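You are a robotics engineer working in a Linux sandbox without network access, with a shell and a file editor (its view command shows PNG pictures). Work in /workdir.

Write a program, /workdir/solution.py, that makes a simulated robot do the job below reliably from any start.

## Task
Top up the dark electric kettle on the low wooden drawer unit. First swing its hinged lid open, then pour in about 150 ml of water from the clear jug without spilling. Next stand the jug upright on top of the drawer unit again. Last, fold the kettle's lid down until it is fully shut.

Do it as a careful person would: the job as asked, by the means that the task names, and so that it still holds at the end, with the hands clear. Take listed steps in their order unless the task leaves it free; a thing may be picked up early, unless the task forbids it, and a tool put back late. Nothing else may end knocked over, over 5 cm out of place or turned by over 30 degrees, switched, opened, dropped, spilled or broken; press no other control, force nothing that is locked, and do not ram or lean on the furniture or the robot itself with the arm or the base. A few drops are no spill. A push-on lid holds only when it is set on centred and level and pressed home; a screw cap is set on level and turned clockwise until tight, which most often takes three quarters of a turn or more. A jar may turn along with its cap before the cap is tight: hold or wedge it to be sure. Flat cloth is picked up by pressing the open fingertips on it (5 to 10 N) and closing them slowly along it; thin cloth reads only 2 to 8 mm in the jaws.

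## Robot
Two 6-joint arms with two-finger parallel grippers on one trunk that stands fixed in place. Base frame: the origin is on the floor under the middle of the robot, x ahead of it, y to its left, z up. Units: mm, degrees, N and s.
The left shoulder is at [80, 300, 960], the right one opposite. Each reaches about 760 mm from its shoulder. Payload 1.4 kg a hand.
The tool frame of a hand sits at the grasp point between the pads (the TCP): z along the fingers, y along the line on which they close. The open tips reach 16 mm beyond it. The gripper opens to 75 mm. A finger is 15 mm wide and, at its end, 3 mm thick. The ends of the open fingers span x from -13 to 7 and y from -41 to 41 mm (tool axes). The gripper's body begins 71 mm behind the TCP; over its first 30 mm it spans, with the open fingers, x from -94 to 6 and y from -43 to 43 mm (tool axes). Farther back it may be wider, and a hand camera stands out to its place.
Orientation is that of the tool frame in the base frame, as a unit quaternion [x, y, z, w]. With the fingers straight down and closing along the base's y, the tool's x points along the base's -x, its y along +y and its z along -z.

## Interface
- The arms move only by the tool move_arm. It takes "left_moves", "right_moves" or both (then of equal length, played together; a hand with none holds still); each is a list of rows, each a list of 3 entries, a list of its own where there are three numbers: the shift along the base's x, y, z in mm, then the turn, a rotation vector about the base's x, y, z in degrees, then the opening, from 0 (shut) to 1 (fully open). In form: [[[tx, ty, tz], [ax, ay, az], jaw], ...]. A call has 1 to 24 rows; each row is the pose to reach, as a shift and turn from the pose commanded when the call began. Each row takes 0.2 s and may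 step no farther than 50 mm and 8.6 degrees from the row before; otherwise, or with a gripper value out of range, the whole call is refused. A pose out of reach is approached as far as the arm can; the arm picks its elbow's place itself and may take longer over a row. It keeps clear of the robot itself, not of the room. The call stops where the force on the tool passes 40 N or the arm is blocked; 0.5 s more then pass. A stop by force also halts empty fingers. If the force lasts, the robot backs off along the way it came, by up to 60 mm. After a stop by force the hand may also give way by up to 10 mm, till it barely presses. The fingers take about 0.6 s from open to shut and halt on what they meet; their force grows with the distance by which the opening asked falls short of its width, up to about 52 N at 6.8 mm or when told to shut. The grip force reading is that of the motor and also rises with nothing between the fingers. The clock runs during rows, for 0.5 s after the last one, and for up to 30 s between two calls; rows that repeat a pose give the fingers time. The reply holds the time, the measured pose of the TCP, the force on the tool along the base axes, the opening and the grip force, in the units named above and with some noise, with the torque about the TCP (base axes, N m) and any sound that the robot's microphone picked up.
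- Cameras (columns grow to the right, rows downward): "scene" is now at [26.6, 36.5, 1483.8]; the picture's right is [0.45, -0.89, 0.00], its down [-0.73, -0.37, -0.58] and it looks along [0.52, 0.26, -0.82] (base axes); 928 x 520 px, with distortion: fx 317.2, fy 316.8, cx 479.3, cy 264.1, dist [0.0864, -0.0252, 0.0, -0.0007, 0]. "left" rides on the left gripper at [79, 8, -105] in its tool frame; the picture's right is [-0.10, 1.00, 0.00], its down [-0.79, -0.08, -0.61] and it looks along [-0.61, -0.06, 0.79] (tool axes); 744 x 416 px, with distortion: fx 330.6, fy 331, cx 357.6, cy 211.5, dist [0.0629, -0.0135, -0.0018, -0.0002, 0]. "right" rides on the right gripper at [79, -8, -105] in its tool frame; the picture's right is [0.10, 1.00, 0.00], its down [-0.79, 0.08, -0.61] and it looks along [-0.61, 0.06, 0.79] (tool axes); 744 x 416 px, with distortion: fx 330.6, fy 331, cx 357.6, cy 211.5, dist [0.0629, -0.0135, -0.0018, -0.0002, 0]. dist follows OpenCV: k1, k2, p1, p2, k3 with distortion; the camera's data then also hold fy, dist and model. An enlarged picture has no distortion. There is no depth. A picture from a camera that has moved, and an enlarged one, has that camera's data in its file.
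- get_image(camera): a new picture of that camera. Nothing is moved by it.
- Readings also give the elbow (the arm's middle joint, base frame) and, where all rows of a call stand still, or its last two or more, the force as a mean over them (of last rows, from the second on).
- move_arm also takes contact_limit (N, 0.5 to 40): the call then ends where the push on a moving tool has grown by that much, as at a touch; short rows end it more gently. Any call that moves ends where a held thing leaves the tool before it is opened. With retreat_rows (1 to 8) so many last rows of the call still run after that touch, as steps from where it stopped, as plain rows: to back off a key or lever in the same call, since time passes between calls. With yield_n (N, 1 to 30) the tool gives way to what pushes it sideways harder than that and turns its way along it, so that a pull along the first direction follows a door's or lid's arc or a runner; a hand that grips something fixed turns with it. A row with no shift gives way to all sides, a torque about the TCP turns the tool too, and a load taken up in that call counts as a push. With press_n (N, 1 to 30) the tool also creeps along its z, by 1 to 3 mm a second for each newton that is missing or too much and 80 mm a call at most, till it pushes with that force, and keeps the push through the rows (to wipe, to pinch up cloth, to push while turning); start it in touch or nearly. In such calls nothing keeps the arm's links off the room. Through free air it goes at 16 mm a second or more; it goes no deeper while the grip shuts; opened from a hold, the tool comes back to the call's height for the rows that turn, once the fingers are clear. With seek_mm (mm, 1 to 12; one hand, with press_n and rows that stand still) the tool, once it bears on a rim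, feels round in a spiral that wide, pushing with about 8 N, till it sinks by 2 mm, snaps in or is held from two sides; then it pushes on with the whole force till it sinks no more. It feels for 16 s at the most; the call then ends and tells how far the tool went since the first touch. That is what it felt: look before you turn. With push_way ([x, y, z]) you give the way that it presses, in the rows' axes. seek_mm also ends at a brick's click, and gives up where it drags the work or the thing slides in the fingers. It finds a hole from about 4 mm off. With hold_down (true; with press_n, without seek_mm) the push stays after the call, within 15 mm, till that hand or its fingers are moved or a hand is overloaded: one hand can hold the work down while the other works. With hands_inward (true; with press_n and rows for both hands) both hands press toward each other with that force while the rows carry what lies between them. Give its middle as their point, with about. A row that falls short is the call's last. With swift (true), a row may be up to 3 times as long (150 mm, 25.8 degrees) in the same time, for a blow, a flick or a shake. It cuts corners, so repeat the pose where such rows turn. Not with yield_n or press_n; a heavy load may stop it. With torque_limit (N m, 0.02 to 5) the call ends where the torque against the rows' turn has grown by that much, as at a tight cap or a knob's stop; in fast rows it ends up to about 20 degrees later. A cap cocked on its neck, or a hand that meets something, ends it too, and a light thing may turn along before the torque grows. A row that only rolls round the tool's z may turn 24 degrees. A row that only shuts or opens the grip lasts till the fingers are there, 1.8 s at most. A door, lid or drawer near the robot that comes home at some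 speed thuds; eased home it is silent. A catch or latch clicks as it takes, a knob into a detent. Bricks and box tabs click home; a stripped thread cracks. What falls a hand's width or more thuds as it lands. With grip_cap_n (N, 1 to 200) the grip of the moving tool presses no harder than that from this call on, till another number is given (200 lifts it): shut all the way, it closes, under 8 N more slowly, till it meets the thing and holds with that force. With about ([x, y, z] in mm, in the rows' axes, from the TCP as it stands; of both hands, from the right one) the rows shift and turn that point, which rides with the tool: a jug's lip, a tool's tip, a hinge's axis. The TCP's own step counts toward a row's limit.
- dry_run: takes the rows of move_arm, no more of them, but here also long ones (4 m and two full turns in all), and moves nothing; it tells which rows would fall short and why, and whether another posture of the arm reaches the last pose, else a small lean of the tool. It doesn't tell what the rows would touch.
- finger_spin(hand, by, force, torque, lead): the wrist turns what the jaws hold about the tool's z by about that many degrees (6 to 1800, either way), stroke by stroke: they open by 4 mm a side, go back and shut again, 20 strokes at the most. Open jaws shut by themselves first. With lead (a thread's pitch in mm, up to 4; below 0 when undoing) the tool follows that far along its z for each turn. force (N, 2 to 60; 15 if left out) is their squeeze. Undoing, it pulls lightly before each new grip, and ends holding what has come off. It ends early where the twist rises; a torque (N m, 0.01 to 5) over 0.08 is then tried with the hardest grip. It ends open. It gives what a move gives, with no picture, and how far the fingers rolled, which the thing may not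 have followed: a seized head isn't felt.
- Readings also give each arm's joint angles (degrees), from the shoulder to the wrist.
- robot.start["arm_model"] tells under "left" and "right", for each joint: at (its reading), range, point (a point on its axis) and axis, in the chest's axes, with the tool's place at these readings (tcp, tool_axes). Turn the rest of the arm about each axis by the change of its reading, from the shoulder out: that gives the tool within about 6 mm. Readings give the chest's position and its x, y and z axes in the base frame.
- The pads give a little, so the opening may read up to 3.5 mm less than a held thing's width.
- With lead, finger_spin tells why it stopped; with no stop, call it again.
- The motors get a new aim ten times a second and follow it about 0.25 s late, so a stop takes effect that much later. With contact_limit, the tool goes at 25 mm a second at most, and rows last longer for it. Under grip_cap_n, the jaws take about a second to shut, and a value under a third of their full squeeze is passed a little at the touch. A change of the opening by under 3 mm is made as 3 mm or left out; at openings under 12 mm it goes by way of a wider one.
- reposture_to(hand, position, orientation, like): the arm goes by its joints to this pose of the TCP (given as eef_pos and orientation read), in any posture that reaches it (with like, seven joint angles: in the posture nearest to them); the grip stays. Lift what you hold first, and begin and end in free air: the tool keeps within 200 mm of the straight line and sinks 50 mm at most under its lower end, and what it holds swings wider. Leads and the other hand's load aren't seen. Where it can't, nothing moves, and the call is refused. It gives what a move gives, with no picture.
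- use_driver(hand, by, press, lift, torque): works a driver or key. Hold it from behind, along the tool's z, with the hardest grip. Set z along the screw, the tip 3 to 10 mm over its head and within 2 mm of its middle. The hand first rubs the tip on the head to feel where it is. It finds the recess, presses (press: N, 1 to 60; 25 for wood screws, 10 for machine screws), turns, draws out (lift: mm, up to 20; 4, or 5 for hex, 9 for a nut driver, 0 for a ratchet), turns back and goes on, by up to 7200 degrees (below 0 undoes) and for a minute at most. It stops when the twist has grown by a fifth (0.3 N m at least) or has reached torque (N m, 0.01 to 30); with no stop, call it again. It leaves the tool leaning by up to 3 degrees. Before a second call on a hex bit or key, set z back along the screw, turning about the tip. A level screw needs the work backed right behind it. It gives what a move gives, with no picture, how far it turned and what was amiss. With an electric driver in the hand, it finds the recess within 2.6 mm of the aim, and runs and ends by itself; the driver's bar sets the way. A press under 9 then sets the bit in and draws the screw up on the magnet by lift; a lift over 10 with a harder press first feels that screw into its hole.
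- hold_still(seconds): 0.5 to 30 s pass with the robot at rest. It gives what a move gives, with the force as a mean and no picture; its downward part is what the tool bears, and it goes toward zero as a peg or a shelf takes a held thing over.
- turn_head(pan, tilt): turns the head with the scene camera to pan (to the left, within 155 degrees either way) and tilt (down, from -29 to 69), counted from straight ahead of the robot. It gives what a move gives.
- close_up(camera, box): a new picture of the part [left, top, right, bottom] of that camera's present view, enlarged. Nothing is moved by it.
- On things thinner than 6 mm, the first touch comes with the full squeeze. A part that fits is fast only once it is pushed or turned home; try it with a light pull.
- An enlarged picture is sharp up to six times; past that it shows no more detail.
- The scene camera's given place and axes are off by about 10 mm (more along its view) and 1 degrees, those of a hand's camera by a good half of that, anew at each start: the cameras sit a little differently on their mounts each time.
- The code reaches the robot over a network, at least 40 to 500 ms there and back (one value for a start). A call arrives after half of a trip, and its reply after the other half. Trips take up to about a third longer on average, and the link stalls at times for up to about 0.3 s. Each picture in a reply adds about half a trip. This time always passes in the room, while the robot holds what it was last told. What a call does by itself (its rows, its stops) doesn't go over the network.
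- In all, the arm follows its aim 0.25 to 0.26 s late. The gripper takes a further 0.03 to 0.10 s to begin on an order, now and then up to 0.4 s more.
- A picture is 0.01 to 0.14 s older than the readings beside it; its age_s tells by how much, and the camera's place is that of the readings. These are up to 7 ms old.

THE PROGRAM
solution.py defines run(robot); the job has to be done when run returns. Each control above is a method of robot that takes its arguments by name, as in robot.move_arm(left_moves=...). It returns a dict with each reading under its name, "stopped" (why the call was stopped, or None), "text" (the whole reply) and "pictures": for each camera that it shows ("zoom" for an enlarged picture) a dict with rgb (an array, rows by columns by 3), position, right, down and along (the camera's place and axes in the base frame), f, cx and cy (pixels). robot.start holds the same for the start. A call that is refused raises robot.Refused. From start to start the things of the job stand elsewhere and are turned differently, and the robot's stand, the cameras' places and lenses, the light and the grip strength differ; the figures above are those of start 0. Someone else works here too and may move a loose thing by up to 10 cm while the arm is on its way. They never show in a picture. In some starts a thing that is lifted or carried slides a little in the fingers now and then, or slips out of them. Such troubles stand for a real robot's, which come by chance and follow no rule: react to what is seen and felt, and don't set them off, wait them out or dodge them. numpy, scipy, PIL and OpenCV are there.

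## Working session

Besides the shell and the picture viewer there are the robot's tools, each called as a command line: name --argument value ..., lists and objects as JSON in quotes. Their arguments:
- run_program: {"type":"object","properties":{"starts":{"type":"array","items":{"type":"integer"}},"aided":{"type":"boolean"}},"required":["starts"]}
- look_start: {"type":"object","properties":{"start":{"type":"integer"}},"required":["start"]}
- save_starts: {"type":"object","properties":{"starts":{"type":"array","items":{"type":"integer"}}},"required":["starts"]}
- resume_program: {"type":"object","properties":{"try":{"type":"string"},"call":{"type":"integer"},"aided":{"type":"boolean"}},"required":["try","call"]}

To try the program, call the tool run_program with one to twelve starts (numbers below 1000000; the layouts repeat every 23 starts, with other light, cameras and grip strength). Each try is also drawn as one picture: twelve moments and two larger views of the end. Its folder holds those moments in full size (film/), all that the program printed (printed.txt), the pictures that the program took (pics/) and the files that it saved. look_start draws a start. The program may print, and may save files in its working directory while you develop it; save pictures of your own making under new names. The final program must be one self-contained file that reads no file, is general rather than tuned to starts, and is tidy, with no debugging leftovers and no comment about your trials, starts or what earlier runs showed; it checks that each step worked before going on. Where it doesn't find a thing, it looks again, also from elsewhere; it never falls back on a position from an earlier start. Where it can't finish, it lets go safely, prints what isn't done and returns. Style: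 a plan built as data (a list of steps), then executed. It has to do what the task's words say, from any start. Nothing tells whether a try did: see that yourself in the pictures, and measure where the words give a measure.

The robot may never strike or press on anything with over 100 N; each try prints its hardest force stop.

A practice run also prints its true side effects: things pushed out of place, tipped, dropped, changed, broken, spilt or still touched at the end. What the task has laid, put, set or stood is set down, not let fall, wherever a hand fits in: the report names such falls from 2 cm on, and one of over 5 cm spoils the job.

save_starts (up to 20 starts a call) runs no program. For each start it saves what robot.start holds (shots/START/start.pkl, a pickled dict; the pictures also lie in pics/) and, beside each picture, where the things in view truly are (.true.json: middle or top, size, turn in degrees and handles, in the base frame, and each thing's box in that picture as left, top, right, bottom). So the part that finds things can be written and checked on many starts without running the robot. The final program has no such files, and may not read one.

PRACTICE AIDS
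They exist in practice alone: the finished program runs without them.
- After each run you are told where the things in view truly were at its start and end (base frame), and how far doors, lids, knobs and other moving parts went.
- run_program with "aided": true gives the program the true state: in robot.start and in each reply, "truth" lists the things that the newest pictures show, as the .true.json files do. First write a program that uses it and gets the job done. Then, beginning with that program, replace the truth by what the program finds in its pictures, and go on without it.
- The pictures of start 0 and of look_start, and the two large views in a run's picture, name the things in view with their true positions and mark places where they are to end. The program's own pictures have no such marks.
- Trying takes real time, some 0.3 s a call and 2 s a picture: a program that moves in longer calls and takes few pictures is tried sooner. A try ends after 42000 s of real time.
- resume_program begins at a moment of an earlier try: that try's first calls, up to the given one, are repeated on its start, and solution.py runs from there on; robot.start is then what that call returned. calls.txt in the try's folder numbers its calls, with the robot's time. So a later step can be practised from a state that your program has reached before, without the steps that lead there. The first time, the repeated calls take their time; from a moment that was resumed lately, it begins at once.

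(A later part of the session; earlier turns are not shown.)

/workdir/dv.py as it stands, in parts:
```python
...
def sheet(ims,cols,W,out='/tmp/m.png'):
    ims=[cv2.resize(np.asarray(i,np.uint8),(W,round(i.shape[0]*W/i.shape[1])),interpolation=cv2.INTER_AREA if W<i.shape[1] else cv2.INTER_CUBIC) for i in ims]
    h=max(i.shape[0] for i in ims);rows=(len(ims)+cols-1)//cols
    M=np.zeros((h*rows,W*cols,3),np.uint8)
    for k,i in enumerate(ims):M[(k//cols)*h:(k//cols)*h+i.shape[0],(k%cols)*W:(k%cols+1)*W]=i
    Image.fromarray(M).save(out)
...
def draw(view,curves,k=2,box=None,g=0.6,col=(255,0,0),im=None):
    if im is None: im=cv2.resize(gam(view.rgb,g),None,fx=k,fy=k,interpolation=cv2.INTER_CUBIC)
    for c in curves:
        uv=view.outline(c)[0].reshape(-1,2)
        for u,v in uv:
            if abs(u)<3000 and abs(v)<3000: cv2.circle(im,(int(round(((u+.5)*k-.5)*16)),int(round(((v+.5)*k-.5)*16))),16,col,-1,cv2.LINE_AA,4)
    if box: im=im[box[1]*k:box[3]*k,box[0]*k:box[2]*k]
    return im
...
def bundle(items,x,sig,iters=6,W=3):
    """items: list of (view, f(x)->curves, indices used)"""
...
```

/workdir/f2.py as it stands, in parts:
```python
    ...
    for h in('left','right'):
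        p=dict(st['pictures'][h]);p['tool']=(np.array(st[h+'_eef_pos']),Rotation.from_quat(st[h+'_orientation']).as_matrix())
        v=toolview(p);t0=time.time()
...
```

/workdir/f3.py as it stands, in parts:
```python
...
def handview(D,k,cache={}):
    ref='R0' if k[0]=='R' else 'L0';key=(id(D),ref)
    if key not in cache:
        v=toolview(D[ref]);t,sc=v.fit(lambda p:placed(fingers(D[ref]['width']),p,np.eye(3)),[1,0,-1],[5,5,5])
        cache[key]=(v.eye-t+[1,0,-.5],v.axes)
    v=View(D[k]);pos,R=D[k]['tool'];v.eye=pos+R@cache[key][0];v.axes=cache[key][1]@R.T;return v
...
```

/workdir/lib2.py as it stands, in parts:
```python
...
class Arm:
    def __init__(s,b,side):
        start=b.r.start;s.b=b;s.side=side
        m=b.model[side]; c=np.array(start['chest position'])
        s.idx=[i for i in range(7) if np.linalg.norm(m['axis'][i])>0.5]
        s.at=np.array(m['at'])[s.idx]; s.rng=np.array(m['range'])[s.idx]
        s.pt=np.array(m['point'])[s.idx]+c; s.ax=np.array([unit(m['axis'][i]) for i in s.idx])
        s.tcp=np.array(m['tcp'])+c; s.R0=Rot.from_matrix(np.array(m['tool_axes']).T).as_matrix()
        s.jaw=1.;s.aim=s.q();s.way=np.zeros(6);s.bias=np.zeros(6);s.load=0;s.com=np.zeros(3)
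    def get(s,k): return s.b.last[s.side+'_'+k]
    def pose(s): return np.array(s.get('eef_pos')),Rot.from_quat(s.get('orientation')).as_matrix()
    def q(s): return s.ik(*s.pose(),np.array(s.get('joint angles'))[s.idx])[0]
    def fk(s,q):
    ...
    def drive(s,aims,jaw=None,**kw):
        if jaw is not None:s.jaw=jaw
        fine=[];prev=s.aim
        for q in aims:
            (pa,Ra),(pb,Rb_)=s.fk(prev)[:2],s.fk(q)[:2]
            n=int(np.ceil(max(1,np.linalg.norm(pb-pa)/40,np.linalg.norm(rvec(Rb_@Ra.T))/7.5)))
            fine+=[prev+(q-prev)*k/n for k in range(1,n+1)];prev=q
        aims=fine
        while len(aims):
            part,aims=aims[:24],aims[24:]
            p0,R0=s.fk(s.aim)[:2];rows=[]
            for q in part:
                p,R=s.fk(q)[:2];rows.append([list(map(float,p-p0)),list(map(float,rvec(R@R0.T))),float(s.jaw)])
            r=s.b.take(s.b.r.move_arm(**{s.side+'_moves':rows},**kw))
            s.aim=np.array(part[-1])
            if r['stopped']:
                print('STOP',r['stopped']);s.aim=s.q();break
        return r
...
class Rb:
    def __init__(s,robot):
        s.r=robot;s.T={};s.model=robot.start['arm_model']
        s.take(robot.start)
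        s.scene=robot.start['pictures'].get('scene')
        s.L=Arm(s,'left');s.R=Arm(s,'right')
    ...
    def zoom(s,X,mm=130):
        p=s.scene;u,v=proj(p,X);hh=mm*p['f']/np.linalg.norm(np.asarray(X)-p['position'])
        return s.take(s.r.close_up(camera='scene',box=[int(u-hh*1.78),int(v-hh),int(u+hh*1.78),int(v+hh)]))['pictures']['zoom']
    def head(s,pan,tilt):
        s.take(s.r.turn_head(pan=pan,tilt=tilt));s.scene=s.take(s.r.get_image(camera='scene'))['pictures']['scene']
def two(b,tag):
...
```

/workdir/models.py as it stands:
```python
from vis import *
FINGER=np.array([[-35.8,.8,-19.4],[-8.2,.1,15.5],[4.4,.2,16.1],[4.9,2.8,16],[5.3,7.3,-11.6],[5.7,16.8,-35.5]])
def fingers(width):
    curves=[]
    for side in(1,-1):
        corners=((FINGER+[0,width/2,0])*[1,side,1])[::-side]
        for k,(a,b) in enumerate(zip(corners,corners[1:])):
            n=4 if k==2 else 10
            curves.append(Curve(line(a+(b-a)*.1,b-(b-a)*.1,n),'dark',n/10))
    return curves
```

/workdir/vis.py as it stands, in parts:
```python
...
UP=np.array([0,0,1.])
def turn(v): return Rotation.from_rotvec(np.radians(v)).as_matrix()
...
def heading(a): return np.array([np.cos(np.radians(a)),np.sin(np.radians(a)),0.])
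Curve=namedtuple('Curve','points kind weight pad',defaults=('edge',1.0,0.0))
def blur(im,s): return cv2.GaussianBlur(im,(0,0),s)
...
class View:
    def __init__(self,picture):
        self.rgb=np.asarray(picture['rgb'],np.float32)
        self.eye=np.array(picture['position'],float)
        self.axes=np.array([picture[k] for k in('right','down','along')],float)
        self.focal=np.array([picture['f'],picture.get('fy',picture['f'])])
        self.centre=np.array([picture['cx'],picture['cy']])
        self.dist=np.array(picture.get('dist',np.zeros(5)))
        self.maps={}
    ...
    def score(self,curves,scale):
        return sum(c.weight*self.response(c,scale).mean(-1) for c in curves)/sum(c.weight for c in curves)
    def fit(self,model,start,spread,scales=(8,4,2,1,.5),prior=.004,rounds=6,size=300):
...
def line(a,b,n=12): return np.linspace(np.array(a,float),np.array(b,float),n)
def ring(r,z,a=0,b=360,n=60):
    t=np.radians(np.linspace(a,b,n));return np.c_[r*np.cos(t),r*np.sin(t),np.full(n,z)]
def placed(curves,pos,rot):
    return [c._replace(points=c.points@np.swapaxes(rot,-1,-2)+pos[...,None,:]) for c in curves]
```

View /tmp/m.png

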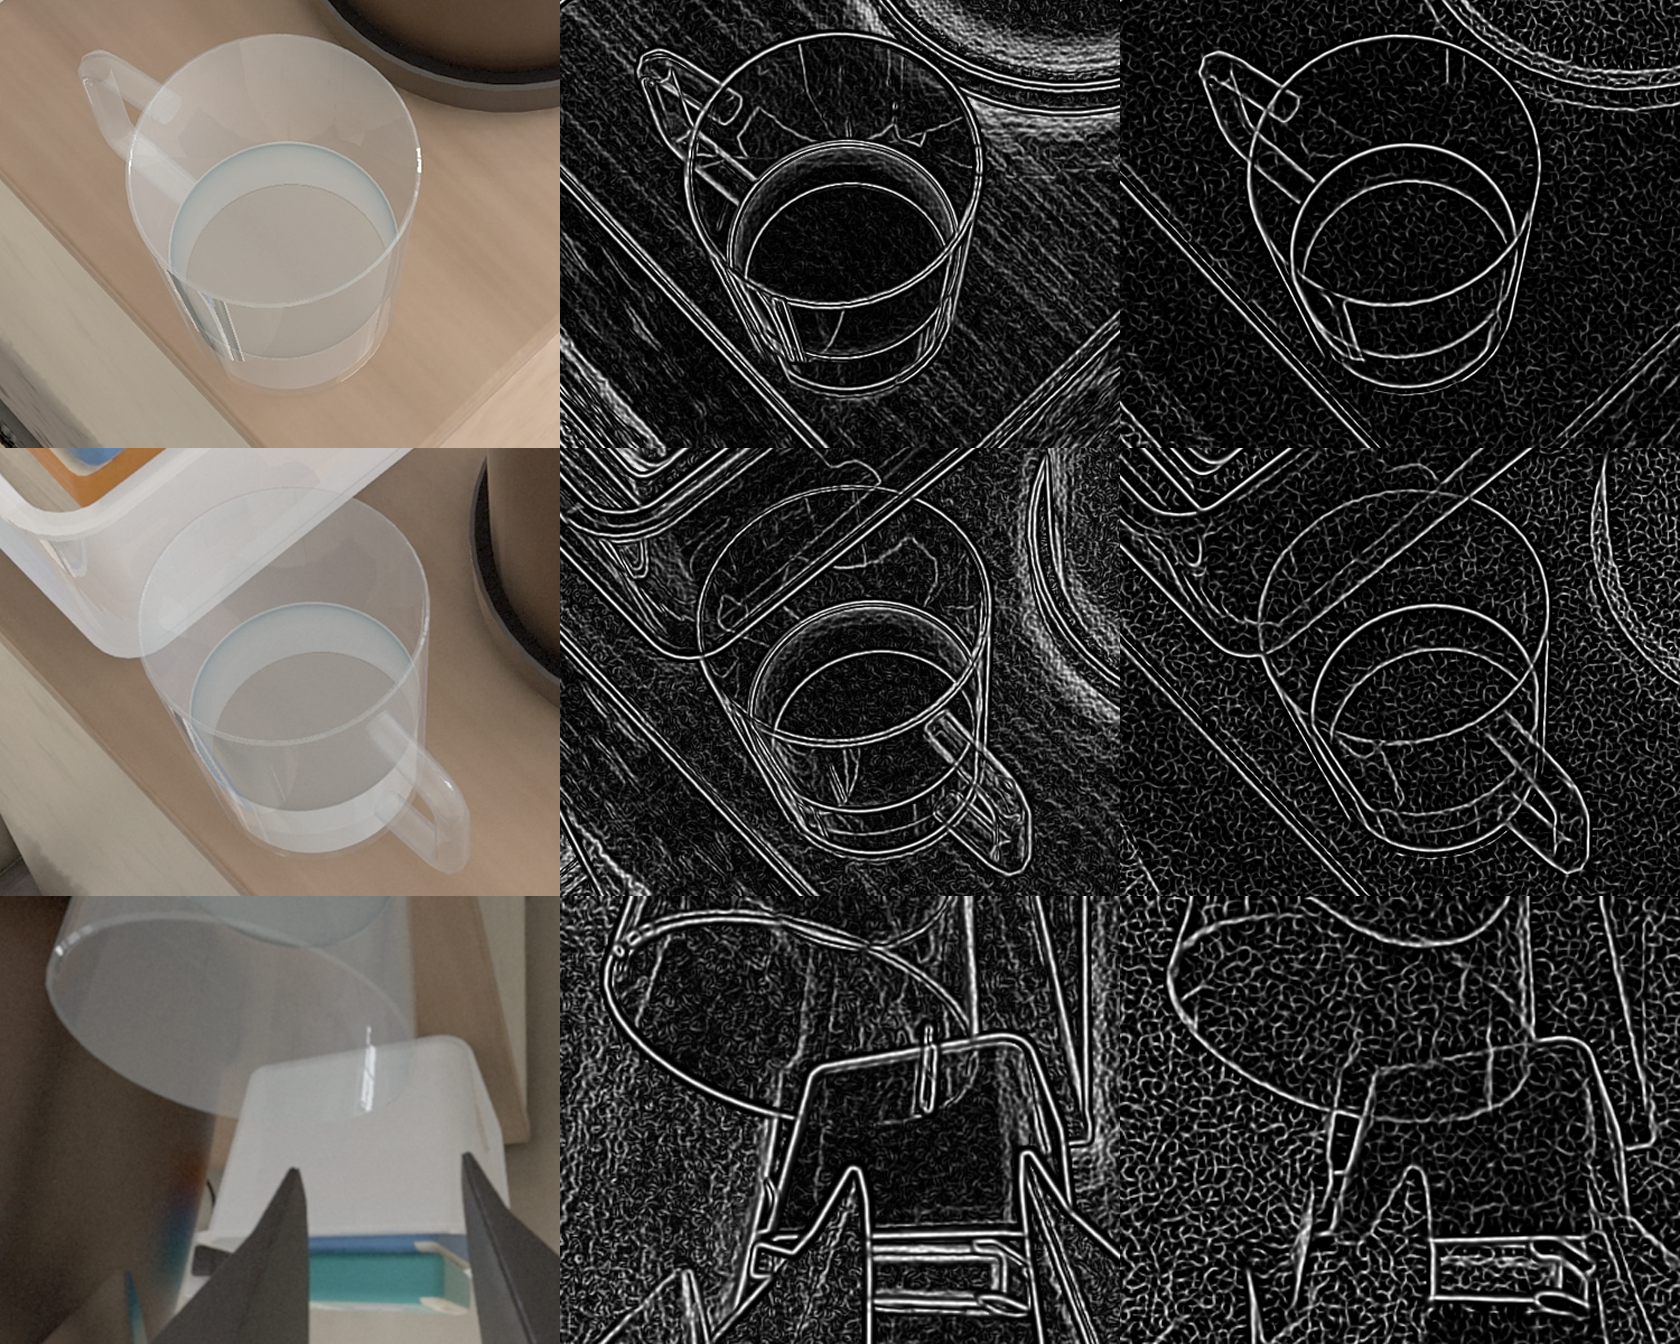

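```bash
cd /workdir && cat > f4.py <<'EOF'
from dv import *
from models import *
from f3 import handview,DS,S
names='Rr Rf zf Rw0 kw Rs0 Rs1 Rb hr hz0 hz1 hp'.split()
g0=np.array([48.2,38,-117,47,.08,48.5,40,39,86,-22,-88,5.5])
def jug(g,eye,level,hy):
    Rr,Rf,zf,Rw0,kw,Rs0,Rs1,Rb,hr,hz0,hz1,hp=g
    az=np.degrees(np.arctan2(eye[1],eye[0]));dist=np.hypot(*eye[:2]);half=np.degrees(np.arccos(np.clip((49+eye[2]*9/120)/dist,-1,1)))
    cs=[Curve(ring(Rr,0),'water',3),Curve(ring(Rw0+kw*level,level),'water',2),Curve(ring(Rf,zf,n=50),'water',1)]
    for s in(1,-1):
        h=heading(az+s*half);cs.append(Curve(line(h*Rs0,h*Rs1-UP*120,20)[2:-2],'water',.5))
    if hy is not None:
        h=heading(hy);P=[h*50+UP*hz0,h*hr+UP*hz0,h*hr+UP*hz1,h*45+UP*hz1]
        for a,b in zip(P,P[1:]):
            for s in(1,-1):cs.append(Curve(line(a+(b-a)*.15,b-(b-a)*.2,8),'water',.2,s*hp))
    return cs
def jpos(D):
    J=D['T']['water jug'];c=np.array(J['centre'])-22*heading(J['yaw']);c[2]=720;return c,J['yaw']
if __name__=='__main__':
    n=len(g0);x=list(g0);sig=[1,3,3,2,.03,2,3,3,4,5,5,2];items=[];lab=[]
    for s in S:
        D=DS[s];c,hy=jpos(D);il=None
        for k in('jug','J0','J1'):
            v=View(D[k]) if k=='jug' else handview(D,k)
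            cs=jug(g0,v.eye-c,-70,hy);cs=[cs[0]]+cs[2:5]
            if k=='jug':
                p,sc=v.fit(lambda p:placed(cs,c+p[:,:3],turn(p[:,3:])),np.zeros(6),[10,10,10,1,1,.1],scales=(12,8,4,2,1,.5))
                L=np.arange(-112,-20,.5);r=[v.score(placed([jug(g0,v.eye-c,l,None)[1]],c+p[None,:3],turn(p[3:])),1)[0] for l in L];lev=L[np.argmax(r)]
                il=len(x);x+=[lev];sig+=[5]
            else:
                cs=jug(g0,v.eye-c,lev,hy)[:5];piv=D[k]['tool'][0]+D[k]['tool'][1]@[-44,0,-200]
                def m(p):
                    R=turn(p[:,3:]);return placed(cs,piv+np.einsum('bij,bj->bi',R,c+p[:,:3]-piv),R)
                p,sc=v.fit(m,np.zeros(6),[6,6,6,2.5,2.5,2.5],scales=(12,8,4,2,1,.5),size=500)
                p[:3]=piv+turn(p[3:])@(c+p[:3]-piv)-c
            eye=(v.eye-c-p[:3])@turn(p[3:])
            i=len(x);x+=list(p);sig+=[10]*3+[3]*3;lab.append((s,k,sc,i,il))
            items.append((v,lambda x,i=i,il=il,eye=eye,c=c,hy=hy:placed(jug(x[:n],eye,x[il],hy),c+x[i:i+3],turn(x[i+3:i+6])),list(range(n))+[il]+list(range(i,i+6))))
    x=bundle(items,np.array(x),np.array(sig,float),8,5)
    print(dict(zip(names,np.round(x[:n],3).tolist())))
    for s,k,sc,i,il in lab:print(s,k,'%.2f'%sc,x[i:i+6],'%.1f'%x[il])
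    sheet([draw(v,f(x),2,(220,60,720,460) if l[1]=='jug' else (100,0,475,300)) for (v,f,_),l in list(zip(items,lab))[:3]+list(zip(items,lab))[6:9]+list(zip(items,lab))[15:18]],3,560)
EOF
time python3 f4.py
```

```text
median err 0.4999999998539266 3628
{'Rr': 48.636, 'Rf': 37.246, 'zf': -115.688, 'Rw0': 46.815, 'kw': 0.084, 'Rs0': 48.983, 'Rs1': 39.193, 'Rb': 39.0, 'hr': 82.49, 'hz0': -18.113, 'hz1': -84.027, 'hp': 5.068}
0 jug 0.45 [ 0.7 -3.7  3.4  0.6 -0.6 -0.2] -74.4
0 J0 0.24 [-0.6 -6.4  3.9 -0.9 -0.2  0. ] -74.4
0 J1 0.19 [ 2.1 -5.4  2.6 -0.3 -0.6  1.6] -74.4
1 jug 0.38 [ 6.7  2.3  0.2 -0.3  0.2  0.9] -72.4
1 J0 0.25 [ -1.9 -12.2  -2.   -0.1   1.6  -2.8] -72.4
1 J1 0.21 [-0.7 -6.3 -0.5 -0.1  1.  -0.6] -72.4
5 jug 0.35 [-3.9 -9.9  5.9  0.1 -0.1 -0.4] -71.5
5 J0 0.24 [ 7.8 -4.5  9.8  0.5 -2.8  2.8] -71.5
5 J1 0.21 [ 8.4 -6.1  6.   1.7 -2.7 -7.5] -71.5
7 jug 0.42 [-13.7  -1.6  31.9  -0.1  -0.3  -0.7] -60.5
7 J0 0.23 [-1.5  0.4 -6.5 -0.2  1.9 -0.6] -60.5
7 J1 0.21 [-0.2  1.  -3.8  0.1  1.8 -0.9] -60.5
12 jug 0.40 [  9.6  -6.1 -14.9   0.6   0.1  -0.4] -65.4
12 J0 0.25 [ 0.1 -7.6  5.5  1.7 -1.9 -3.3] -65.4
12 J1 0.21 [-1.2 -3.7  3.8  2.  -1.6 -3.2] -65.4
16 jug 0.45 [-4.1  3.5 13.6  0.7 -0.  -0.3] -74.2
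16 J0 0.19 [-11.   -7.2  -6.1  -0.5   2.9  -1.1] -74.2
16 J1 0.17 [-7.1 -3.8 -3.5 -0.2  2.7 -1.6] -74.2
20 jug 0.33 [ 3.2 -5.5 -0.8  0.4 -0.4 -0.2] -66.3
20 J0 0.20 [  6.2 -15.9  10.1  -0.5  -1.5  -1.8] -66.3
20 J1 0.20 [  2.1 -10.2   8.5   0.3  -3.4  -1.3] -66.3
15 jug 0.44 [-20.3   4.6   2.    0.9   0.3  -0.2] -60.1
15 J0 0.23 [ -4.  -15.8   8.3  -2.9  -0.5  -1.1] -60.1
15 J1 0.22 [ -1.7 -12.    9.6  -2.9  -1.   -1.1] -60.1
real	0m18.564s
user	0m17.686s
sys	0m0.774s
```

View /tmp/m.png

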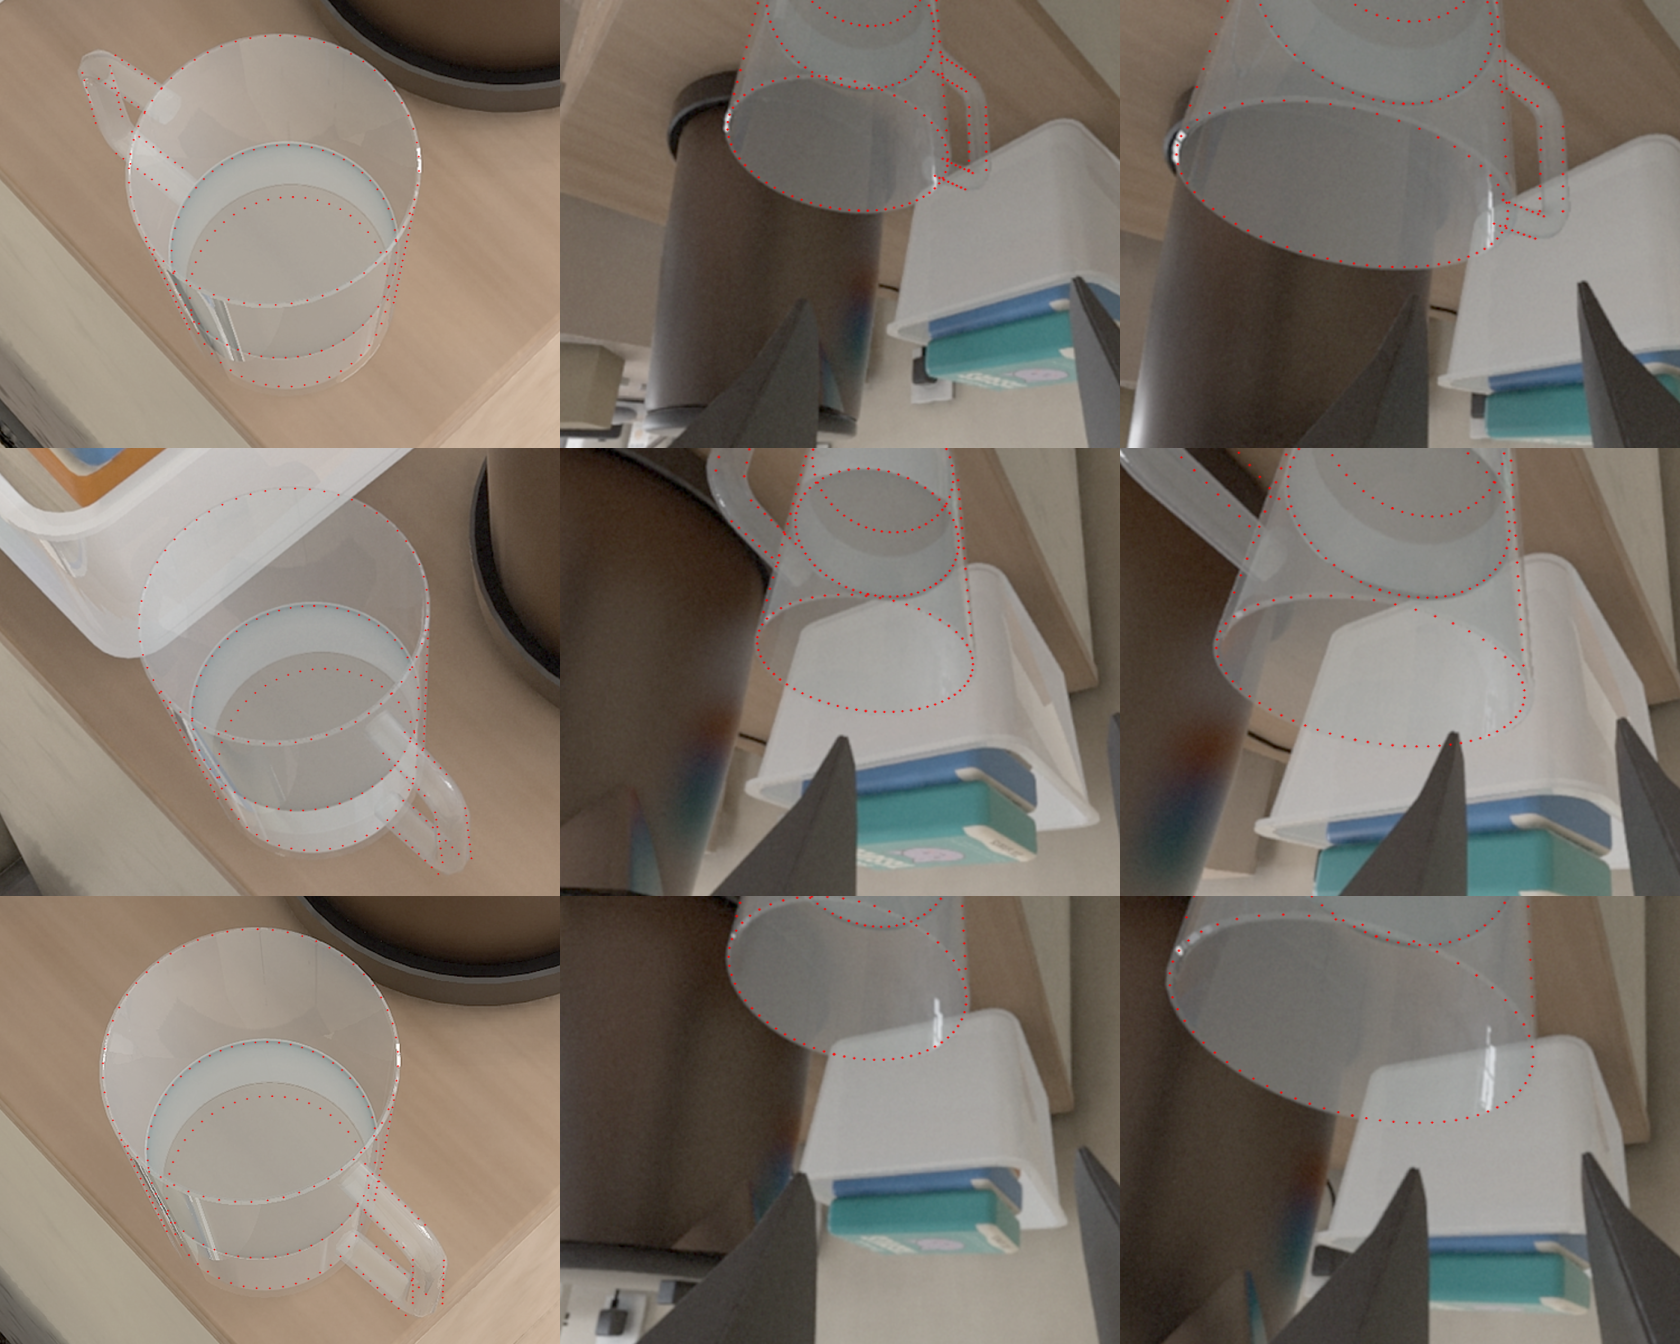

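```bash
cd /workdir && cat > main.py <<'EOF'
"""Top up the kettle: open its lid, pour 150 ml from the jug, stand the jug down, shut the lid.

Things are found by fitting wire models of them to pictures: roughly with the head camera, then
closely with the camera of the hand that is to touch them. The left hand holds the kettle down by
its spout while the right hand lifts the lid by its knob. The left hand then takes the jug by its
rim and pours in portions, reading the water level after each.

Units are mm, degrees, N and ml. Poses are 4 x 4 matrices.
"""
from collections import namedtuple
from itertools import combinations, product

import cv2
import numpy as np
from scipy.optimize import brentq
from scipy.spatial.transform import Rotation

WANTED_ML = 150
X, Y, Z = np.eye(3)
inv, norm = np.linalg.inv, np.linalg.norm


class Trouble(Exception):
    """A step did not have the effect that it should have."""


def require(condition, complaint):
    if not condition:
        raise Trouble(complaint)


# ---------------------------------------------------------------------------- geometry

def unit(vector):
    return vector / norm(vector, axis=-1, keepdims=True)


def lean(angle, start=X, toward=Y):
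    """The direction that lies at this angle from one axis toward another."""
    angle = np.radians(angle)
    return np.multiply.outer(np.cos(angle), start) + np.multiply.outer(np.sin(angle), toward)


def bearing(vector):
    return np.degrees(np.arctan2(vector[1], vector[0]))


def motion(move=(0, 0, 0), turn=(0, 0, 0), about=(0, 0, 0)):
    """A turn (rotation vector) about a point, then a move. Takes batches as well."""
    move, turn = np.broadcast_arrays(np.asarray(move, float), np.asarray(turn, float))
    rotation = Rotation.from_rotvec(np.radians(turn)).as_matrix()
    result = np.tile(np.eye(4), move.shape[:-1] + (1, 1))
    result[..., :3, :3] = rotation
    result[..., :3, 3] = move + about - rotation @ about
    return result


def frame(z, x, origin):
    result = np.eye(4)
    y = unit(np.cross(z, x))
    result[:3] = np.c_[np.cross(y, unit(z)), y, unit(z), origin]
    return result


def where(pose):
    return pose[:3, 3]


def place(pose, points):
    points = np.atleast_2d(points)
    return points @ np.swapaxes(pose[..., :3, :3], -1, -2) + pose[..., None, :3, 3]


def gap(start, end):
    """The move and the turn that lead from one pose to another."""
    turn = Rotation.from_matrix(end[:3, :3] @ start[:3, :3].T).as_rotvec(degrees=True)
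    return where(end) - where(start), turn


def upright(pose):
    return frame(Z, pose[:3, 0], where(pose))


def tilt_of(pose):
    return np.degrees(np.arccos(np.clip(pose[2, 2], -1, 1)))


def path(start, end, stride=30, swing=6):
    """Poses along a straight way that begins and ends gently."""
    move, turn = gap(start, end)
    count = int(np.ceil(1.5 * max(1, norm(move) / stride, norm(turn) / swing)))
    shares = (1 - np.cos(np.linspace(0, np.pi, count + 1)[1:])) / 2
    return [motion(move * s, turn * s, where(start)) @ start for s in shares]


# ---------------------------------------------------------------------------- pictures

Curve = namedtuple("Curve", "points kind weight")


def blur(image, scale):
    return cv2.GaussianBlur(image, (0, 0), scale)


def slopes(image):
    return cv2.Sobel(image, -1, 1, 0, scale=1 / 8), cv2.Sobel(image, -1, 0, 1, scale=1 / 8)


def nearby_peak(image):
    return cv2.dilate(image, np.ones((5, 5), np.uint8))


def moved(curves, pose):
    return [curve._replace(points=place(pose, curve.points)) for curve in curves]


class View:
    """A picture with its camera, to which wire models can be fitted.

    A curve of kind "edge" matches any edge, "dark" the outline of a dark thing, and "blue" a
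    thin bluish line, as which the jug's edges and the water line show.
    """

    def __init__(self, picture):
        self.tone = blur(16 * np.sqrt(np.asarray(picture["rgb"], np.float32) + 8), 1)
        self.camera = frame(np.array(picture["along"]), picture["right"], picture["position"])
        self.focal = np.array([picture["f"], picture.get("fy", picture["f"])])
        self.centre = np.array([picture["cx"], picture["cy"]])
        self.distortion = picture.get("dist", np.zeros(5))
        self.maps = {}

    def eye(self, pose):
        """The camera's place in the frame of a thing at this pose."""
        return where(inv(pose) @ self.camera)

    def project(self, points):
        local = (points - where(self.camera)) @ self.camera[:3, :3]
        depth = np.maximum(local[..., 2], 1)
        x, y = local[..., 0] / depth, local[..., 1] / depth
        k1, k2, p1, p2 = self.distortion[:4]
        r2 = np.minimum(x * x + y * y, 2.5)
        gain = 1 + r2 * (k1 + k2 * r2) + 2 * (p1 * y + p2 * x)
        return np.stack([x * gain + p2 * r2, y * gain + p1 * r2], -1) * self.focal + self.centre

    def features(self, kind):
        """For each pixel, the direction across the feature, scaled by how clear the feature is."""
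        if kind == "dark":
            gx, gy = slopes(self.tone.mean(2))
            energy = gx * gx + gy * gy
            return np.dstack([gx, gy]) * (np.sqrt(energy) / (nearby_peak(energy) + 2))[..., None]
        if kind == "edge":
            gx, gy = slopes(self.tone)
            xx, yy, xy = (gx * gx).mean(2), (gy * gy).mean(2), (gx * gy).mean(2)
            return np.dstack([xx - yy, 2 * xy]) / (nearby_peak(xx + yy) + 1)[..., None]
        gx, gy = slopes(blur(self.tone @ np.float32([-1, .5, .5]), 1))
        (xx, xy), yy = slopes(gx), slopes(gy)[1]
        split = np.hypot(xx - yy, 2 * xy) + 1e-6
        energy = np.maximum(split - xx - yy, 0) ** 2 / 4
        clearness = energy / (nearby_peak(energy) + .02)
        return np.dstack([yy - xx, -2 * xy]) * (clearness / split)[..., None]

    def score(self, curves, scale=1):
        """How well each of a batch of models lies on the picture's features."""
        total = 0
        for points, kind, weight in curves:
            if (kind, scale) not in self.maps:
                if kind not in self.maps:
                    self.maps[kind] = self.features(kind)
                self.maps[kind, scale] = blur(self.maps[kind], scale) * np.hypot(1, .7 * scale)
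            pixels = self.project(points.reshape(-1, *points.shape[-2:])).astype(np.float32)
            found = cv2.remap(self.maps[kind, scale], pixels, None, cv2.INTER_LINEAR)
            along = np.gradient(pixels, axis=1)
            across = 1j * (along[..., 0] + 1j * along[..., 1])
            across /= np.abs(across) + 1e-6
            if kind != "dark":
                across *= across
            total += weight * (found[..., 0] * across.real + found[..., 1] * across.imag).mean(1)
        return total / sum(curve.weight for curve in curves)

    def fit(self, model, spread, coarsest=8, runs=2):
        """The parameters, about zero within their spread, at which the model scores best."""
        random = np.random.default_rng(0)
        count, results = len(spread), []
        for _ in range(runs):
            mean, cover = np.zeros(count), np.eye(count)
            for scale in (s for s in (14, 8, 4, 2, 1, .6) if s <= coarsest):
                for _ in range(6):
                    trials = random.multivariate_normal(mean, cover, 60 * count)
                    merit = self.score(model(trials * spread), scale) - .004 * (trials ** 2).sum(1)
                    steps = trials[np.argsort(-merit)[:7 * count]] - mean
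                    mean = mean + steps.mean(0)
                    cover = .25 * cover + .75 * steps.T @ steps / len(steps)
                cover *= 1.5
            results.append((self.score(model(mean[None] * spread))[0], mean * spread))
        score, best = max(results, key=lambda result: result[0])
        return best, score

    def fit_pose(self, shape, guess, slack, twist, pivot=None, coarsest=8, runs=2):
        """The pose of a shape that is off its guess by a move and a turn about the pivot."""
        pivot = where(guess) if pivot is None else pivot

        def pose(p):
            return motion(turn=p[..., 3:], about=pivot) @ motion(p[..., :3]) @ guess

        curves = shape(self.eye(guess))
        spread = np.r_[np.ones(3) * slack, np.ones(3) * twist]
        best, score = self.fit(lambda p: moved(curves, pose(p)), spread, coarsest, runs)
        if coarsest > 2:
            return self.fit_pose(shape, pose(best), slack / 4, twist / 3, pivot, 2, 1)
        return pose(best), score

    def candidates(self, curves, height, count):
        """The places at this height where the curves lie best on the picture."""
        axis = np.arange(-600, 600, 7.)
        spots = np.array(list(product(axis + 600, axis, [height])))
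        pixels = self.project(spots)
        spots = spots[((pixels > 0) & (pixels < self.tone.shape[1::-1])).all(1)]
        merit = self.score(moved(curves, motion(spots)), 2)
        for _ in range(count):
            best = spots[merit.argmax()]
            merit[norm(spots - best, axis=1) < 40] = -1
            yield best


# ---------------------------------------------------------------------------- the things' shapes

UNIT_HEIGHT = 600
FINGER = np.array([[-34.8, .8, -19.9], [-7.2, .1, 15], [5.4, .2, 15.6],
                   [5.9, 2.8, 15.5], [6.3, 7.3, -12.1], [6.7, 16.8, -36]])

# The kettle's frame sits in the middle of its mouth; x points from the spout to the hinge.
KETTLE_HEIGHT, KETTLE_RADIUS, LID_OPEN = 222, 70, 85
HINGE, KNOB, KNOB_HALF = np.array([67, 0, 7.]), np.array([-42, 0, 20.5]), np.array([7.4, 14.8, 6.6])

# The jug's frame sits in the middle of its rim.
JUG_HEIGHT, JUG_DEPTH, JUG_RADIUS, JUG_BORE, JUG_TAPER = 120, 116, 48.6, 46.9, 1 / 12


def line(start, end, count=8):
    """Points of a straight edge, without its rounded ends."""
    return np.linspace(start, end, count + 2)[1:-1]


def ring(radius, height, start=0, end=360, count=48):
    return lean(np.linspace(start, end, count)) * radius + Z * height


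def tube(spine, radius, eye):
    """One of the two outlines of a round bar; the sign of the radius tells which."""
    return spine + radius * unit(np.cross(np.gradient(spine, axis=0), eye - spine))


def flanks(eye, top, bottom, depth, kind, weight):
    """The two side outlines of a cone, and the bearings at which they lie."""
    share = (top + eye[2] * (top - bottom) / depth) / np.hypot(*eye[:2])
    half = np.degrees(np.arccos(np.clip(share, -1, 1)))
    sides = bearing(eye) - half, bearing(eye) + half
    return [Curve(line(lean(s) * top, lean(s) * bottom - Z * depth, 16), kind, weight)
            for s in sides], sides


def finger_shape(width):
    curves = []
    for side in (1, -1):
        corners = ((FINGER + Y * width / 2) * [1, side, 1])[::-side]
        for start, end in zip(corners, corners[1:]):
            count = 10 if norm(end - start) > 5 else 4
            curves.append(Curve(line(start, end, count), "dark", count))
    return curves


def lid_swing(angle):
    return motion(turn=np.multiply.outer(angle, Y), about=HINGE)


def knob_shape(eye, weight=.25):
    curves, axes = [], np.diag(KNOB_HALF)
    for (i, j), a, b in product(combinations(range(3), 2), (1, -1), (1, -1)):
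        if a * (eye - KNOB)[i] > KNOB_HALF[i] or b * (eye - KNOB)[j] > KNOB_HALF[j]:
            middle, half = KNOB + a * axes[i] + b * axes[j], axes[3 - i - j]
            curves.append(Curve(line(middle - half, middle + half, 5), "edge", weight))
    return curves


def lid_shape(eye):
    """The lid in its own frame: seen from above its far edge and knob, from below all its edge."""
    if eye[2] < -40:
        return [Curve(tube(ring(62, 7), -6, eye), "edge", 3)]
    far = ring(63, 9, bearing(eye) + 70, bearing(eye) + 290)
    return [Curve(tube(far, 4.8, eye), "edge", 3)] + knob_shape(eye)


def kettle_shape(eye, angle=0):
    curves, (first, last) = flanks(eye, 70, 75.5, 190, "edge", .7)
    if angle > 30:
        curves.append(Curve(ring(69.5, 0), "edge", 3))
    else:
        curves.append(Curve(ring(69, 1, first + 10, last - 10, 24), "edge", 1.5))
    curves.append(Curve(ring(79.5, -198, bearing(eye) - 80, bearing(eye) + 80, 24), "edge", .7))
    curves += [Curve(line([-89, 0, -1], [-66, y, -1]), "edge", .3) for y in (-25, 25)]
    swing = lid_swing(angle)
    return curves + moved(lid_shape(place(inv(swing), eye)[0]), swing)


def jug_shape(eye):
    curves, _ = flanks(eye, 49, 39.2, JUG_HEIGHT, "blue", .6)
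    floor = ring(37.3, -JUG_DEPTH, bearing(eye) - 60, bearing(eye) + 60, 16)
    return curves + [Curve(ring(JUG_RADIUS, 0), "blue", 3), Curve(floor, "blue", .6)]


def handle_shape(eye):
    corners = np.array([[50, 0, -18], [82.5, 0, -18], [82.5, 0, -84], [45, 0, -84]])
    return [Curve(tube(line(start, end), radius, eye), "blue", 1)
            for start, end in zip(corners, corners[1:]) for radius in (5, -5)]


def water_line(level, slope_x=0., slope_y=0.):
    """Where a surface that cuts the jug's axis at this level meets the wall. Takes batches."""
    level, slope_x, slope_y = (np.asarray(v)[..., None] for v in (level, slope_x, slope_y))
    around = ring(1, 0, count=60)
    rise = slope_x * around[:, 0] + slope_y * around[:, 1]
    radius = (JUG_BORE + JUG_TAPER * level) / (1 - JUG_TAPER * rise)
    return [Curve(around * radius[..., None] + Z * (level + rise * radius)[..., None], "blue", 1)]


def volume_under(level, slope=0.):
    """What the jug holds under a surface at this level on the axis and this slope across it."""
    height = np.linspace(-JUG_DEPTH, 0, 465)
    radius = JUG_BORE + JUG_TAPER * height
    wet = np.arccos(np.clip((height - level) / (slope * radius + 1e-9), -1, 1))
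    return (radius ** 2 * (wet - np.sin(2 * wet) / 2)).mean() * JUG_DEPTH / 1000


def tilt_that_keeps(volume):
    """The tilt at which this much water just reaches the jug's lip."""
    def excess(tilt):
        slope = np.tan(np.radians(tilt))
        return volume_under(-JUG_BORE * slope, slope) - np.clip(volume, 3, 600)
    return brentq(excess, 0, 88)


def read_water(view, jug, slope_slack):
    """The volume in a jug that stands or hangs about upright, and how clearly its line shows."""
    slope = -jug[2, :2] / jug[2, 2]
    levels = np.arange(2 - JUG_DEPTH, -15)
    level = levels[view.score(moved(water_line(levels, *slope), jug), 2).argmax()]
    start = np.r_[level, slope]
    best, score = view.fit(lambda p: moved(water_line(*(start + p).T), jug),
                           np.array([2, slope_slack, slope_slack]), 4)
    return volume_under(level + best[0]), score


def read_lid(view, kettle):
    """The lid's angle, and how clearly the lid shows."""
    def score(angle, scale):
        lid = kettle @ lid_swing(angle)
        return view.score(moved(lid_shape(view.eye(lid)), lid), scale)[0]

    rough = max(np.arange(0, 90, 1.5), key=lambda angle: score(angle, 2))
    angle = max(rough + np.arange(-2, 2, .1), key=lambda angle: score(angle, 1))
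    return angle, score(angle, 1)


# ---------------------------------------------------------------------------- the robot

STIFFNESS = np.array([80, 80, 80, 10, 10, 10])      # of the joints, N m per radian
STICTION = np.array([.19, .72, .33, .42, .3, .3])   # by how many degrees a joint trails its aim
BIAS_LIMIT = np.array([1.5, 2, 2, 4, 4, 4])


class Arm:
    """One arm, steered through its joints, which are soft and do not read quite true."""

    def __init__(self, link, side):
        self.link, self.side = link, side
        model, chest = link.state["arm_model"][side], np.array(link.state["chest position"])
        self.used = [i for i, axis in enumerate(model["axis"]) if norm(axis) > .5]
        self.zero, self.range, points, axes = (
            np.array(model[key], float)[self.used] for key in ("at", "range", "point", "axis"))
        self.points, self.axes = points + chest, unit(axes)
        tool_axes = np.array(model["tool_axes"])
        self.tool = frame(tool_axes[2], tool_axes[0], model["tcp"] + chest)
        self.skew = np.zeros(6)     # true joint angles less their readings, as far as seen
        self.bias = np.zeros(6)     # what the aim needs beyond friction and load
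        self.way = np.zeros(6)      # the direction in which each joint last moved
        self.load = 0, np.zeros(3)  # the weight in the hand, and its place in the tool frame
        self.mount = None           # the camera's pose in the tool frame
        self.jaw = 1.
        self.aim = self.goal = self.joints()
        self.park = motion([-40, 0, 60]) @ self.pose()

    def reading(self, name):
        return self.link.state[f"{self.side}_{name}"]

    def chain(self, joints):
        """The tool's pose, with a point on each joint's axis and its direction."""
        pose, points, axes = np.eye(4), [], []
        for angle, point, axis in zip(joints - self.zero, self.points, self.axes):
            points.append(place(pose, point)[0])
            axes.append(pose[:3, :3] @ axis)
            pose = pose @ motion(turn=axis * angle, about=point)
        return pose @ self.tool, np.array(points), np.array(axes)

    def solve(self, target, joints):
        """Joint angles near the given ones for a pose, and by how much they miss it."""
        for _ in range(40):
            pose, points, axes = self.chain(joints)
            move, turn = gap(pose, target)
            miss = np.r_[move, 200 * np.radians(turn)]
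            if norm(miss) < .03:
                break
            rates = np.c_[np.cross(axes, where(pose) - points), 200 * axes]
            step = np.degrees(np.linalg.solve(rates @ rates.T + 25 * np.eye(6), rates @ miss))
            step *= min(1, 15 / np.abs(step).max())
            joints = np.clip(joints + step, self.range[:, 0] + 2, self.range[:, 1] - 2)
        return joints, norm(miss)

    def read_pose(self):
        turn = Rotation.from_quat(self.reading("orientation")).as_rotvec(degrees=True)
        return motion(self.reading("eef_pos"), turn)

    def joints(self):
        return self.solve(self.read_pose(), np.array(self.reading("joint angles"))[self.used])[0]

    def pose(self):
        return self.chain(self.joints() + self.skew)[0]

    def give(self, joints, force, at, torque=(0, 0, 0)):
        """How far the aim must lie beyond these joint angles to exert a force at a tool point."""
        pose, points, axes = self.chain(joints)
        levers = np.cross(axes, place(pose, at) - points) / 1000
        return np.degrees((levers @ force + axes @ torque) / STIFFNESS)

    def drive(self, aims, **options):
        """Send the joint aims, cut into rows of an allowed length."""
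        steps, last = [], self.aim
        for aim in aims:
            move, turn = gap(self.chain(last)[0], self.chain(aim)[0])
            count = int(np.ceil(max(1, norm(move) / 38, norm(turn) / 7)))
            steps += list(np.linspace(last, aim, count + 1)[1:])
            last = aim
        for first in range(0, len(steps), 24):
            start, part = self.chain(self.aim)[0], steps[first:first + 24]
            rows = [[*(v.tolist() for v in gap(start, self.chain(aim)[0])), self.jaw] for aim in part]
            stop = self.link.call("move_arm", **{f"{self.side}_moves": rows}, **options)["stopped"]
            self.aim = self.joints() if stop else part[-1]
            require(not stop, f"the {self.side} arm was stopped: {stop}")

    def ramp(self, aim, rows, still=0):
        self.drive(list(np.linspace(self.aim, aim, rows + 1)[1:]) + [aim] * still)

    def set_jaw(self, opening, force=200):
        """Open or shut the fingers where they are; returns their width."""
        self.jaw = opening
        self.drive([self.aim] * 7, grip_cap_n=force)
        return self.reading("width")

    def follow(self, poses):
        joints, aims = self.joints(), []
        weight, weight_at = self.load
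        for pose in poses:
            true, miss = self.solve(pose, joints + self.skew)
            require(miss < 12, f"a pose is out of the {self.side} arm's reach")
            change, joints = true - self.skew - joints, true - self.skew
            self.way = np.where(np.abs(change) > .02, np.sign(change), self.way)
            aims.append(joints + self.way * STICTION + self.bias + self.give(joints, Z * weight, weight_at))
        self.goal = joints
        self.drive(aims)

    def go(self, target, stride=30, swing=6, within=None):
        """Move straight to a pose; with a tolerance, make up for what the joints then lack."""
        self.follow(path(self.pose(), target, stride, swing))
        for _ in range(4 if within else 0):
            joints = self.joints()
            move, turn = gap(self.chain(joints)[0], self.chain(self.goal)[0])
            if norm(move) < within and norm(turn) < within / 2:
                break
            lack = np.where(np.abs(self.goal - joints) > .07, self.goal - joints, 0)
            way = np.where(lack != 0, np.sign(lack), self.way)
            bias = np.clip(self.bias + .8 * lack, -BIAS_LIMIT, BIAS_LIMIT)
            self.ramp(self.aim + bias - self.bias + .8 * (way - self.way) * STICTION, 1, 1)
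            self.way, self.bias = way, bias

    def look(self):
        view = View(self.link.call("get_image", camera=self.side)["pictures"][self.side])
        if self.mount is not None:
            view.camera = self.pose() @ self.mount
        return view

    def calibrate_camera(self):
        """Learn the camera's place on the hand from where the open fingers show."""
        for _ in range(3):
            view = self.look()
            view.camera = inv(self.read_pose()) @ view.camera
            curves = finger_shape(self.reading("width"))
            error, score = view.fit(lambda p: moved(curves, motion(p)), np.full(3, 6), runs=4)
            if score > .5:
                self.mount = motion(-error) @ view.camera
                return
            self.go(motion(Z * 25) @ self.pose() @ motion(turn=Y * -12))
        raise Trouble(f"the {self.side} fingers do not show in their camera")

    def locate(self, shape, guess, slack, twist, least):
        """Find an upright thing with the hand's camera. Its seeming tilt tells the wrist's skew."""
        view = self.look()
        before, points, axes = self.chain(self.joints() + self.skew)
        seen, score = view.fit_pose(shape, guess, slack, twist, points[3], 14 if slack > 6 else 8, 3)
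        if score < least:
            return None
        wrist = axes[3:]
        self.skew[3:] += np.linalg.solve(wrist @ wrist.T + .01 * np.eye(3), wrist @ gap(seen, guess)[1])
        return upright(self.pose() @ inv(before) @ seen)


class Link:
    """The robot's controls, with the newest readings and the sounds heard."""

    def __init__(self, robot):
        self.robot, self.state, self.heard = robot, dict(robot.start), ""

    def call(self, control, **arguments):
        try:
            reply = getattr(self.robot, control)(**arguments)
        except self.robot.Refused as refusal:
            raise Trouble(f"{control} was refused: {refusal}") from refusal
        self.state.update(reply)
        self.heard += "".join(row for row in reply["text"].splitlines() if row.startswith("heard"))
        return reply


class Head:
    """The head camera. What it finds is in its own, slightly displaced, idea of the base frame."""

    POSTS = [(0, 57), (20, 62), (-20, 52), (0, 42)]

    def __init__(self, link):
        self.link, self.view = link, None

    def turn(self, pan, tilt):
        self.link.call("turn_head", pan=pan, tilt=tilt)
        self.view = View(self.link.call("get_image", camera="scene")["pictures"]["scene"])

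    def close_up(self, middle, reach):
        size = np.array(self.view.tone.shape[1::-1])
        half = size / size[1] * reach * self.view.focal[0] / norm(middle - where(self.view.camera))
        half = np.minimum(half, size / 2 - 1)
        centre = np.clip(self.view.project(middle), half, size - half)
        box = [int(value) for value in (*(centre - half), *(centre + half))]
        return View(self.link.call("close_up", camera="scene", box=box)["pictures"]["zoom"])

    def find_kettle(self):
        outline = [Curve(ring(68, 9), "dark", 1)]
        for spot in self.view.candidates(outline, UNIT_HEIGHT + KETTLE_HEIGHT, 3):
            view = self.close_up(spot - Z * 50, 140)
            guess = view.fit_pose(lambda eye: outline, motion(spot), 10, .1)[0]
            turned = [guess @ motion(turn=Z * angle) for angle in range(0, 360, 4)]
            guess = max(turned, key=lambda k: view.score(moved(kettle_shape(view.eye(k)), k), 2)[0])
            kettle, score = view.fit_pose(kettle_shape, guess, 8, np.array([.7, .7, 3]))
            if score > .3:
                return kettle
        return None

    def find_jug(self, near):
        """The jug's pose, with x along its handle, and the volume in it."""
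        height = near[2] - KETTLE_HEIGHT + JUG_HEIGHT
        wide = self.close_up(np.r_[near[:2], height], 330)
        for spot in wide.candidates([Curve(ring(JUG_RADIUS, 0), "blue", 1)], height, 4):
            view = self.close_up(spot - Z * 50, 110)
            jug, score = view.fit_pose(jug_shape, motion(spot), 8, np.array([.7, .7, .01]))
            volume, clearness = read_water(view, jug, .004)
            if score > .2 and clearness > .2:
                turned = [jug @ motion(turn=Z * angle) for angle in range(360)]
                return max(turned, key=lambda j: view.score(moved(handle_shape(view.eye(j)), j))[0]), volume
        return None

    def search(self, name, find, *hints):
        """Look for a thing, from other head positions too if it does not show."""
        for post in self.POSTS:
            self.turn(*post)
            found = find(*hints)
            if found is not None:
                return found
        raise Trouble(f"the {name} is nowhere to be seen")

    def check_lid(self, kettle, expected):
        """The kettle's pose once more, and its lid's angle; None if it is no longer there."""
        view = self.close_up(where(kettle), 160)
        kettle, _ = view.fit_pose(lambda eye: kettle_shape(eye, expected), kettle, 4, np.array([.3, .3, 2]))
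        angle, score = read_lid(view, kettle)
        return (kettle, angle) if score > .2 else None
EOF
cat > dbg.py <<'EOF'
import pickle,sys,json,glob,numpy as np,cv2,time
from PIL import Image
import main as M
from main import *
np.set_printoptions(precision=1,suppress=True,linewidth=200)
def sheet(ims,cols,W,out='/tmp/m.png'):
    ims=[cv2.resize(np.asarray(i,np.uint8),(W,round(i.shape[0]*W/i.shape[1])),interpolation=cv2.INTER_AREA if W<i.shape[1] else cv2.INTER_CUBIC) for i in ims]
    h=max(i.shape[0] for i in ims);rows=(len(ims)+cols-1)//cols
    A=np.zeros((h*rows,W*cols,3),np.uint8)
    for k,i in enumerate(ims):A[(k//cols)*h:(k//cols)*h+i.shape[0],(k%cols)*W:(k%cols+1)*W]=i
    Image.fromarray(A).save(out)
def load(run,s): return pickle.load(open(f'/workdir/runs/{run}_start{s}/D.pkl','rb'))
def pic(path):
    p=json.load(open(path[:-4]+'.json'));p['rgb']=np.array(Image.open(path).convert('RGB'));return p
def draw(view,curves,k=2,box=None,col=(255,0,0)):
    rgb=np.clip((view.tone/16)**2-8,0,255)
    im=cv2.resize((255*(rgb/255)**.6).astype(np.uint8),None,fx=k,fy=k,interpolation=cv2.INTER_CUBIC)
    for c in curves:
        for u,v in view.project(c.points).reshape(-1,2):
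            if abs(u)<3000 and abs(v)<3000: cv2.circle(im,(int(round(((u+.5)*k-.5)*16)),int(round(((v+.5)*k-.5)*16))),24,col,-1,cv2.LINE_AA,4)
    if box: im=im[box[1]*k:box[3]*k,box[0]*k:box[2]*k]
    return im
EOF
cat > t1.py <<'EOF'
from dbg import *
class FL:
    def __init__(s,D):s.D=D
class FH(Head):
    def __init__(s,D):s.D=D;s.view=View(D['scene']);s.log=[]
    def close_up(s,m,reach):
        s.log.append(m);return View(s.D[{140:'kettle',330:'wide',110:'jug',160:'kettle'}[reach]])
for s in [0,1,5,7,12,16,20,15]:
    D=load('017',s);h=FH(D);t=time.time();K=h.find_kettle();t1=time.time()
    Kt=np.array(D['T']['kettle lid']['centre'])-Z*8;J=D['T']['water jug'];c=np.array(J['centre'])-22*lean(J['yaw'])+Z*60
    v=View(D['kettle']);sk=v.score(moved(kettle_shape(v.eye(K)),K))[0]
    j,V=h.find_jug(where(K));t2=time.time();v=View(D['jug'])
    print(s,len(h.log),'K',where(K)-Kt,'%.1f %.1f sc %.2f'%(bearing(K[:3,0]),tilt_of(K),sk),'J',where(j)-c,'yaw %.1f V %.1f'%(bearing(j[:3,0])-J['yaw'],V),'%.2f %.2f'%(v.score(moved(jug_shape(v.eye(j)),j))[0],read_water(v,j,.004)[1]),'t %.1f %.1f'%(t1-t,t2-t1),'lid %.1f %.2f'%read_lid(View(D['kettle']),K))
print([round(tilt_that_keeps(v),1) for v in (20,50,75,100,130,200,280,400)])
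EOF
python3 t1.py
```

```text
Traceback (most recent call last):
ValueError: not enough values to unpack (expected 2, got 0)

During handling of the above exception, another exception occurred:

Traceback (most recent call last):
  File "/workdir/t1.py", line 11, in <module>
    v=View(D['kettle']);sk=v.score(moved(kettle_shape(v.eye(K)),K))[0]
                                                      ~~~~~^^^
  File "/workdir/main.py", line 134, in eye
    return where(inv(pose) @ self.camera)
                 ~~~^^^^^^
numpy.linalg.LinAlgError: 0-dimensional array given. Array must be at least two-dimensional
```

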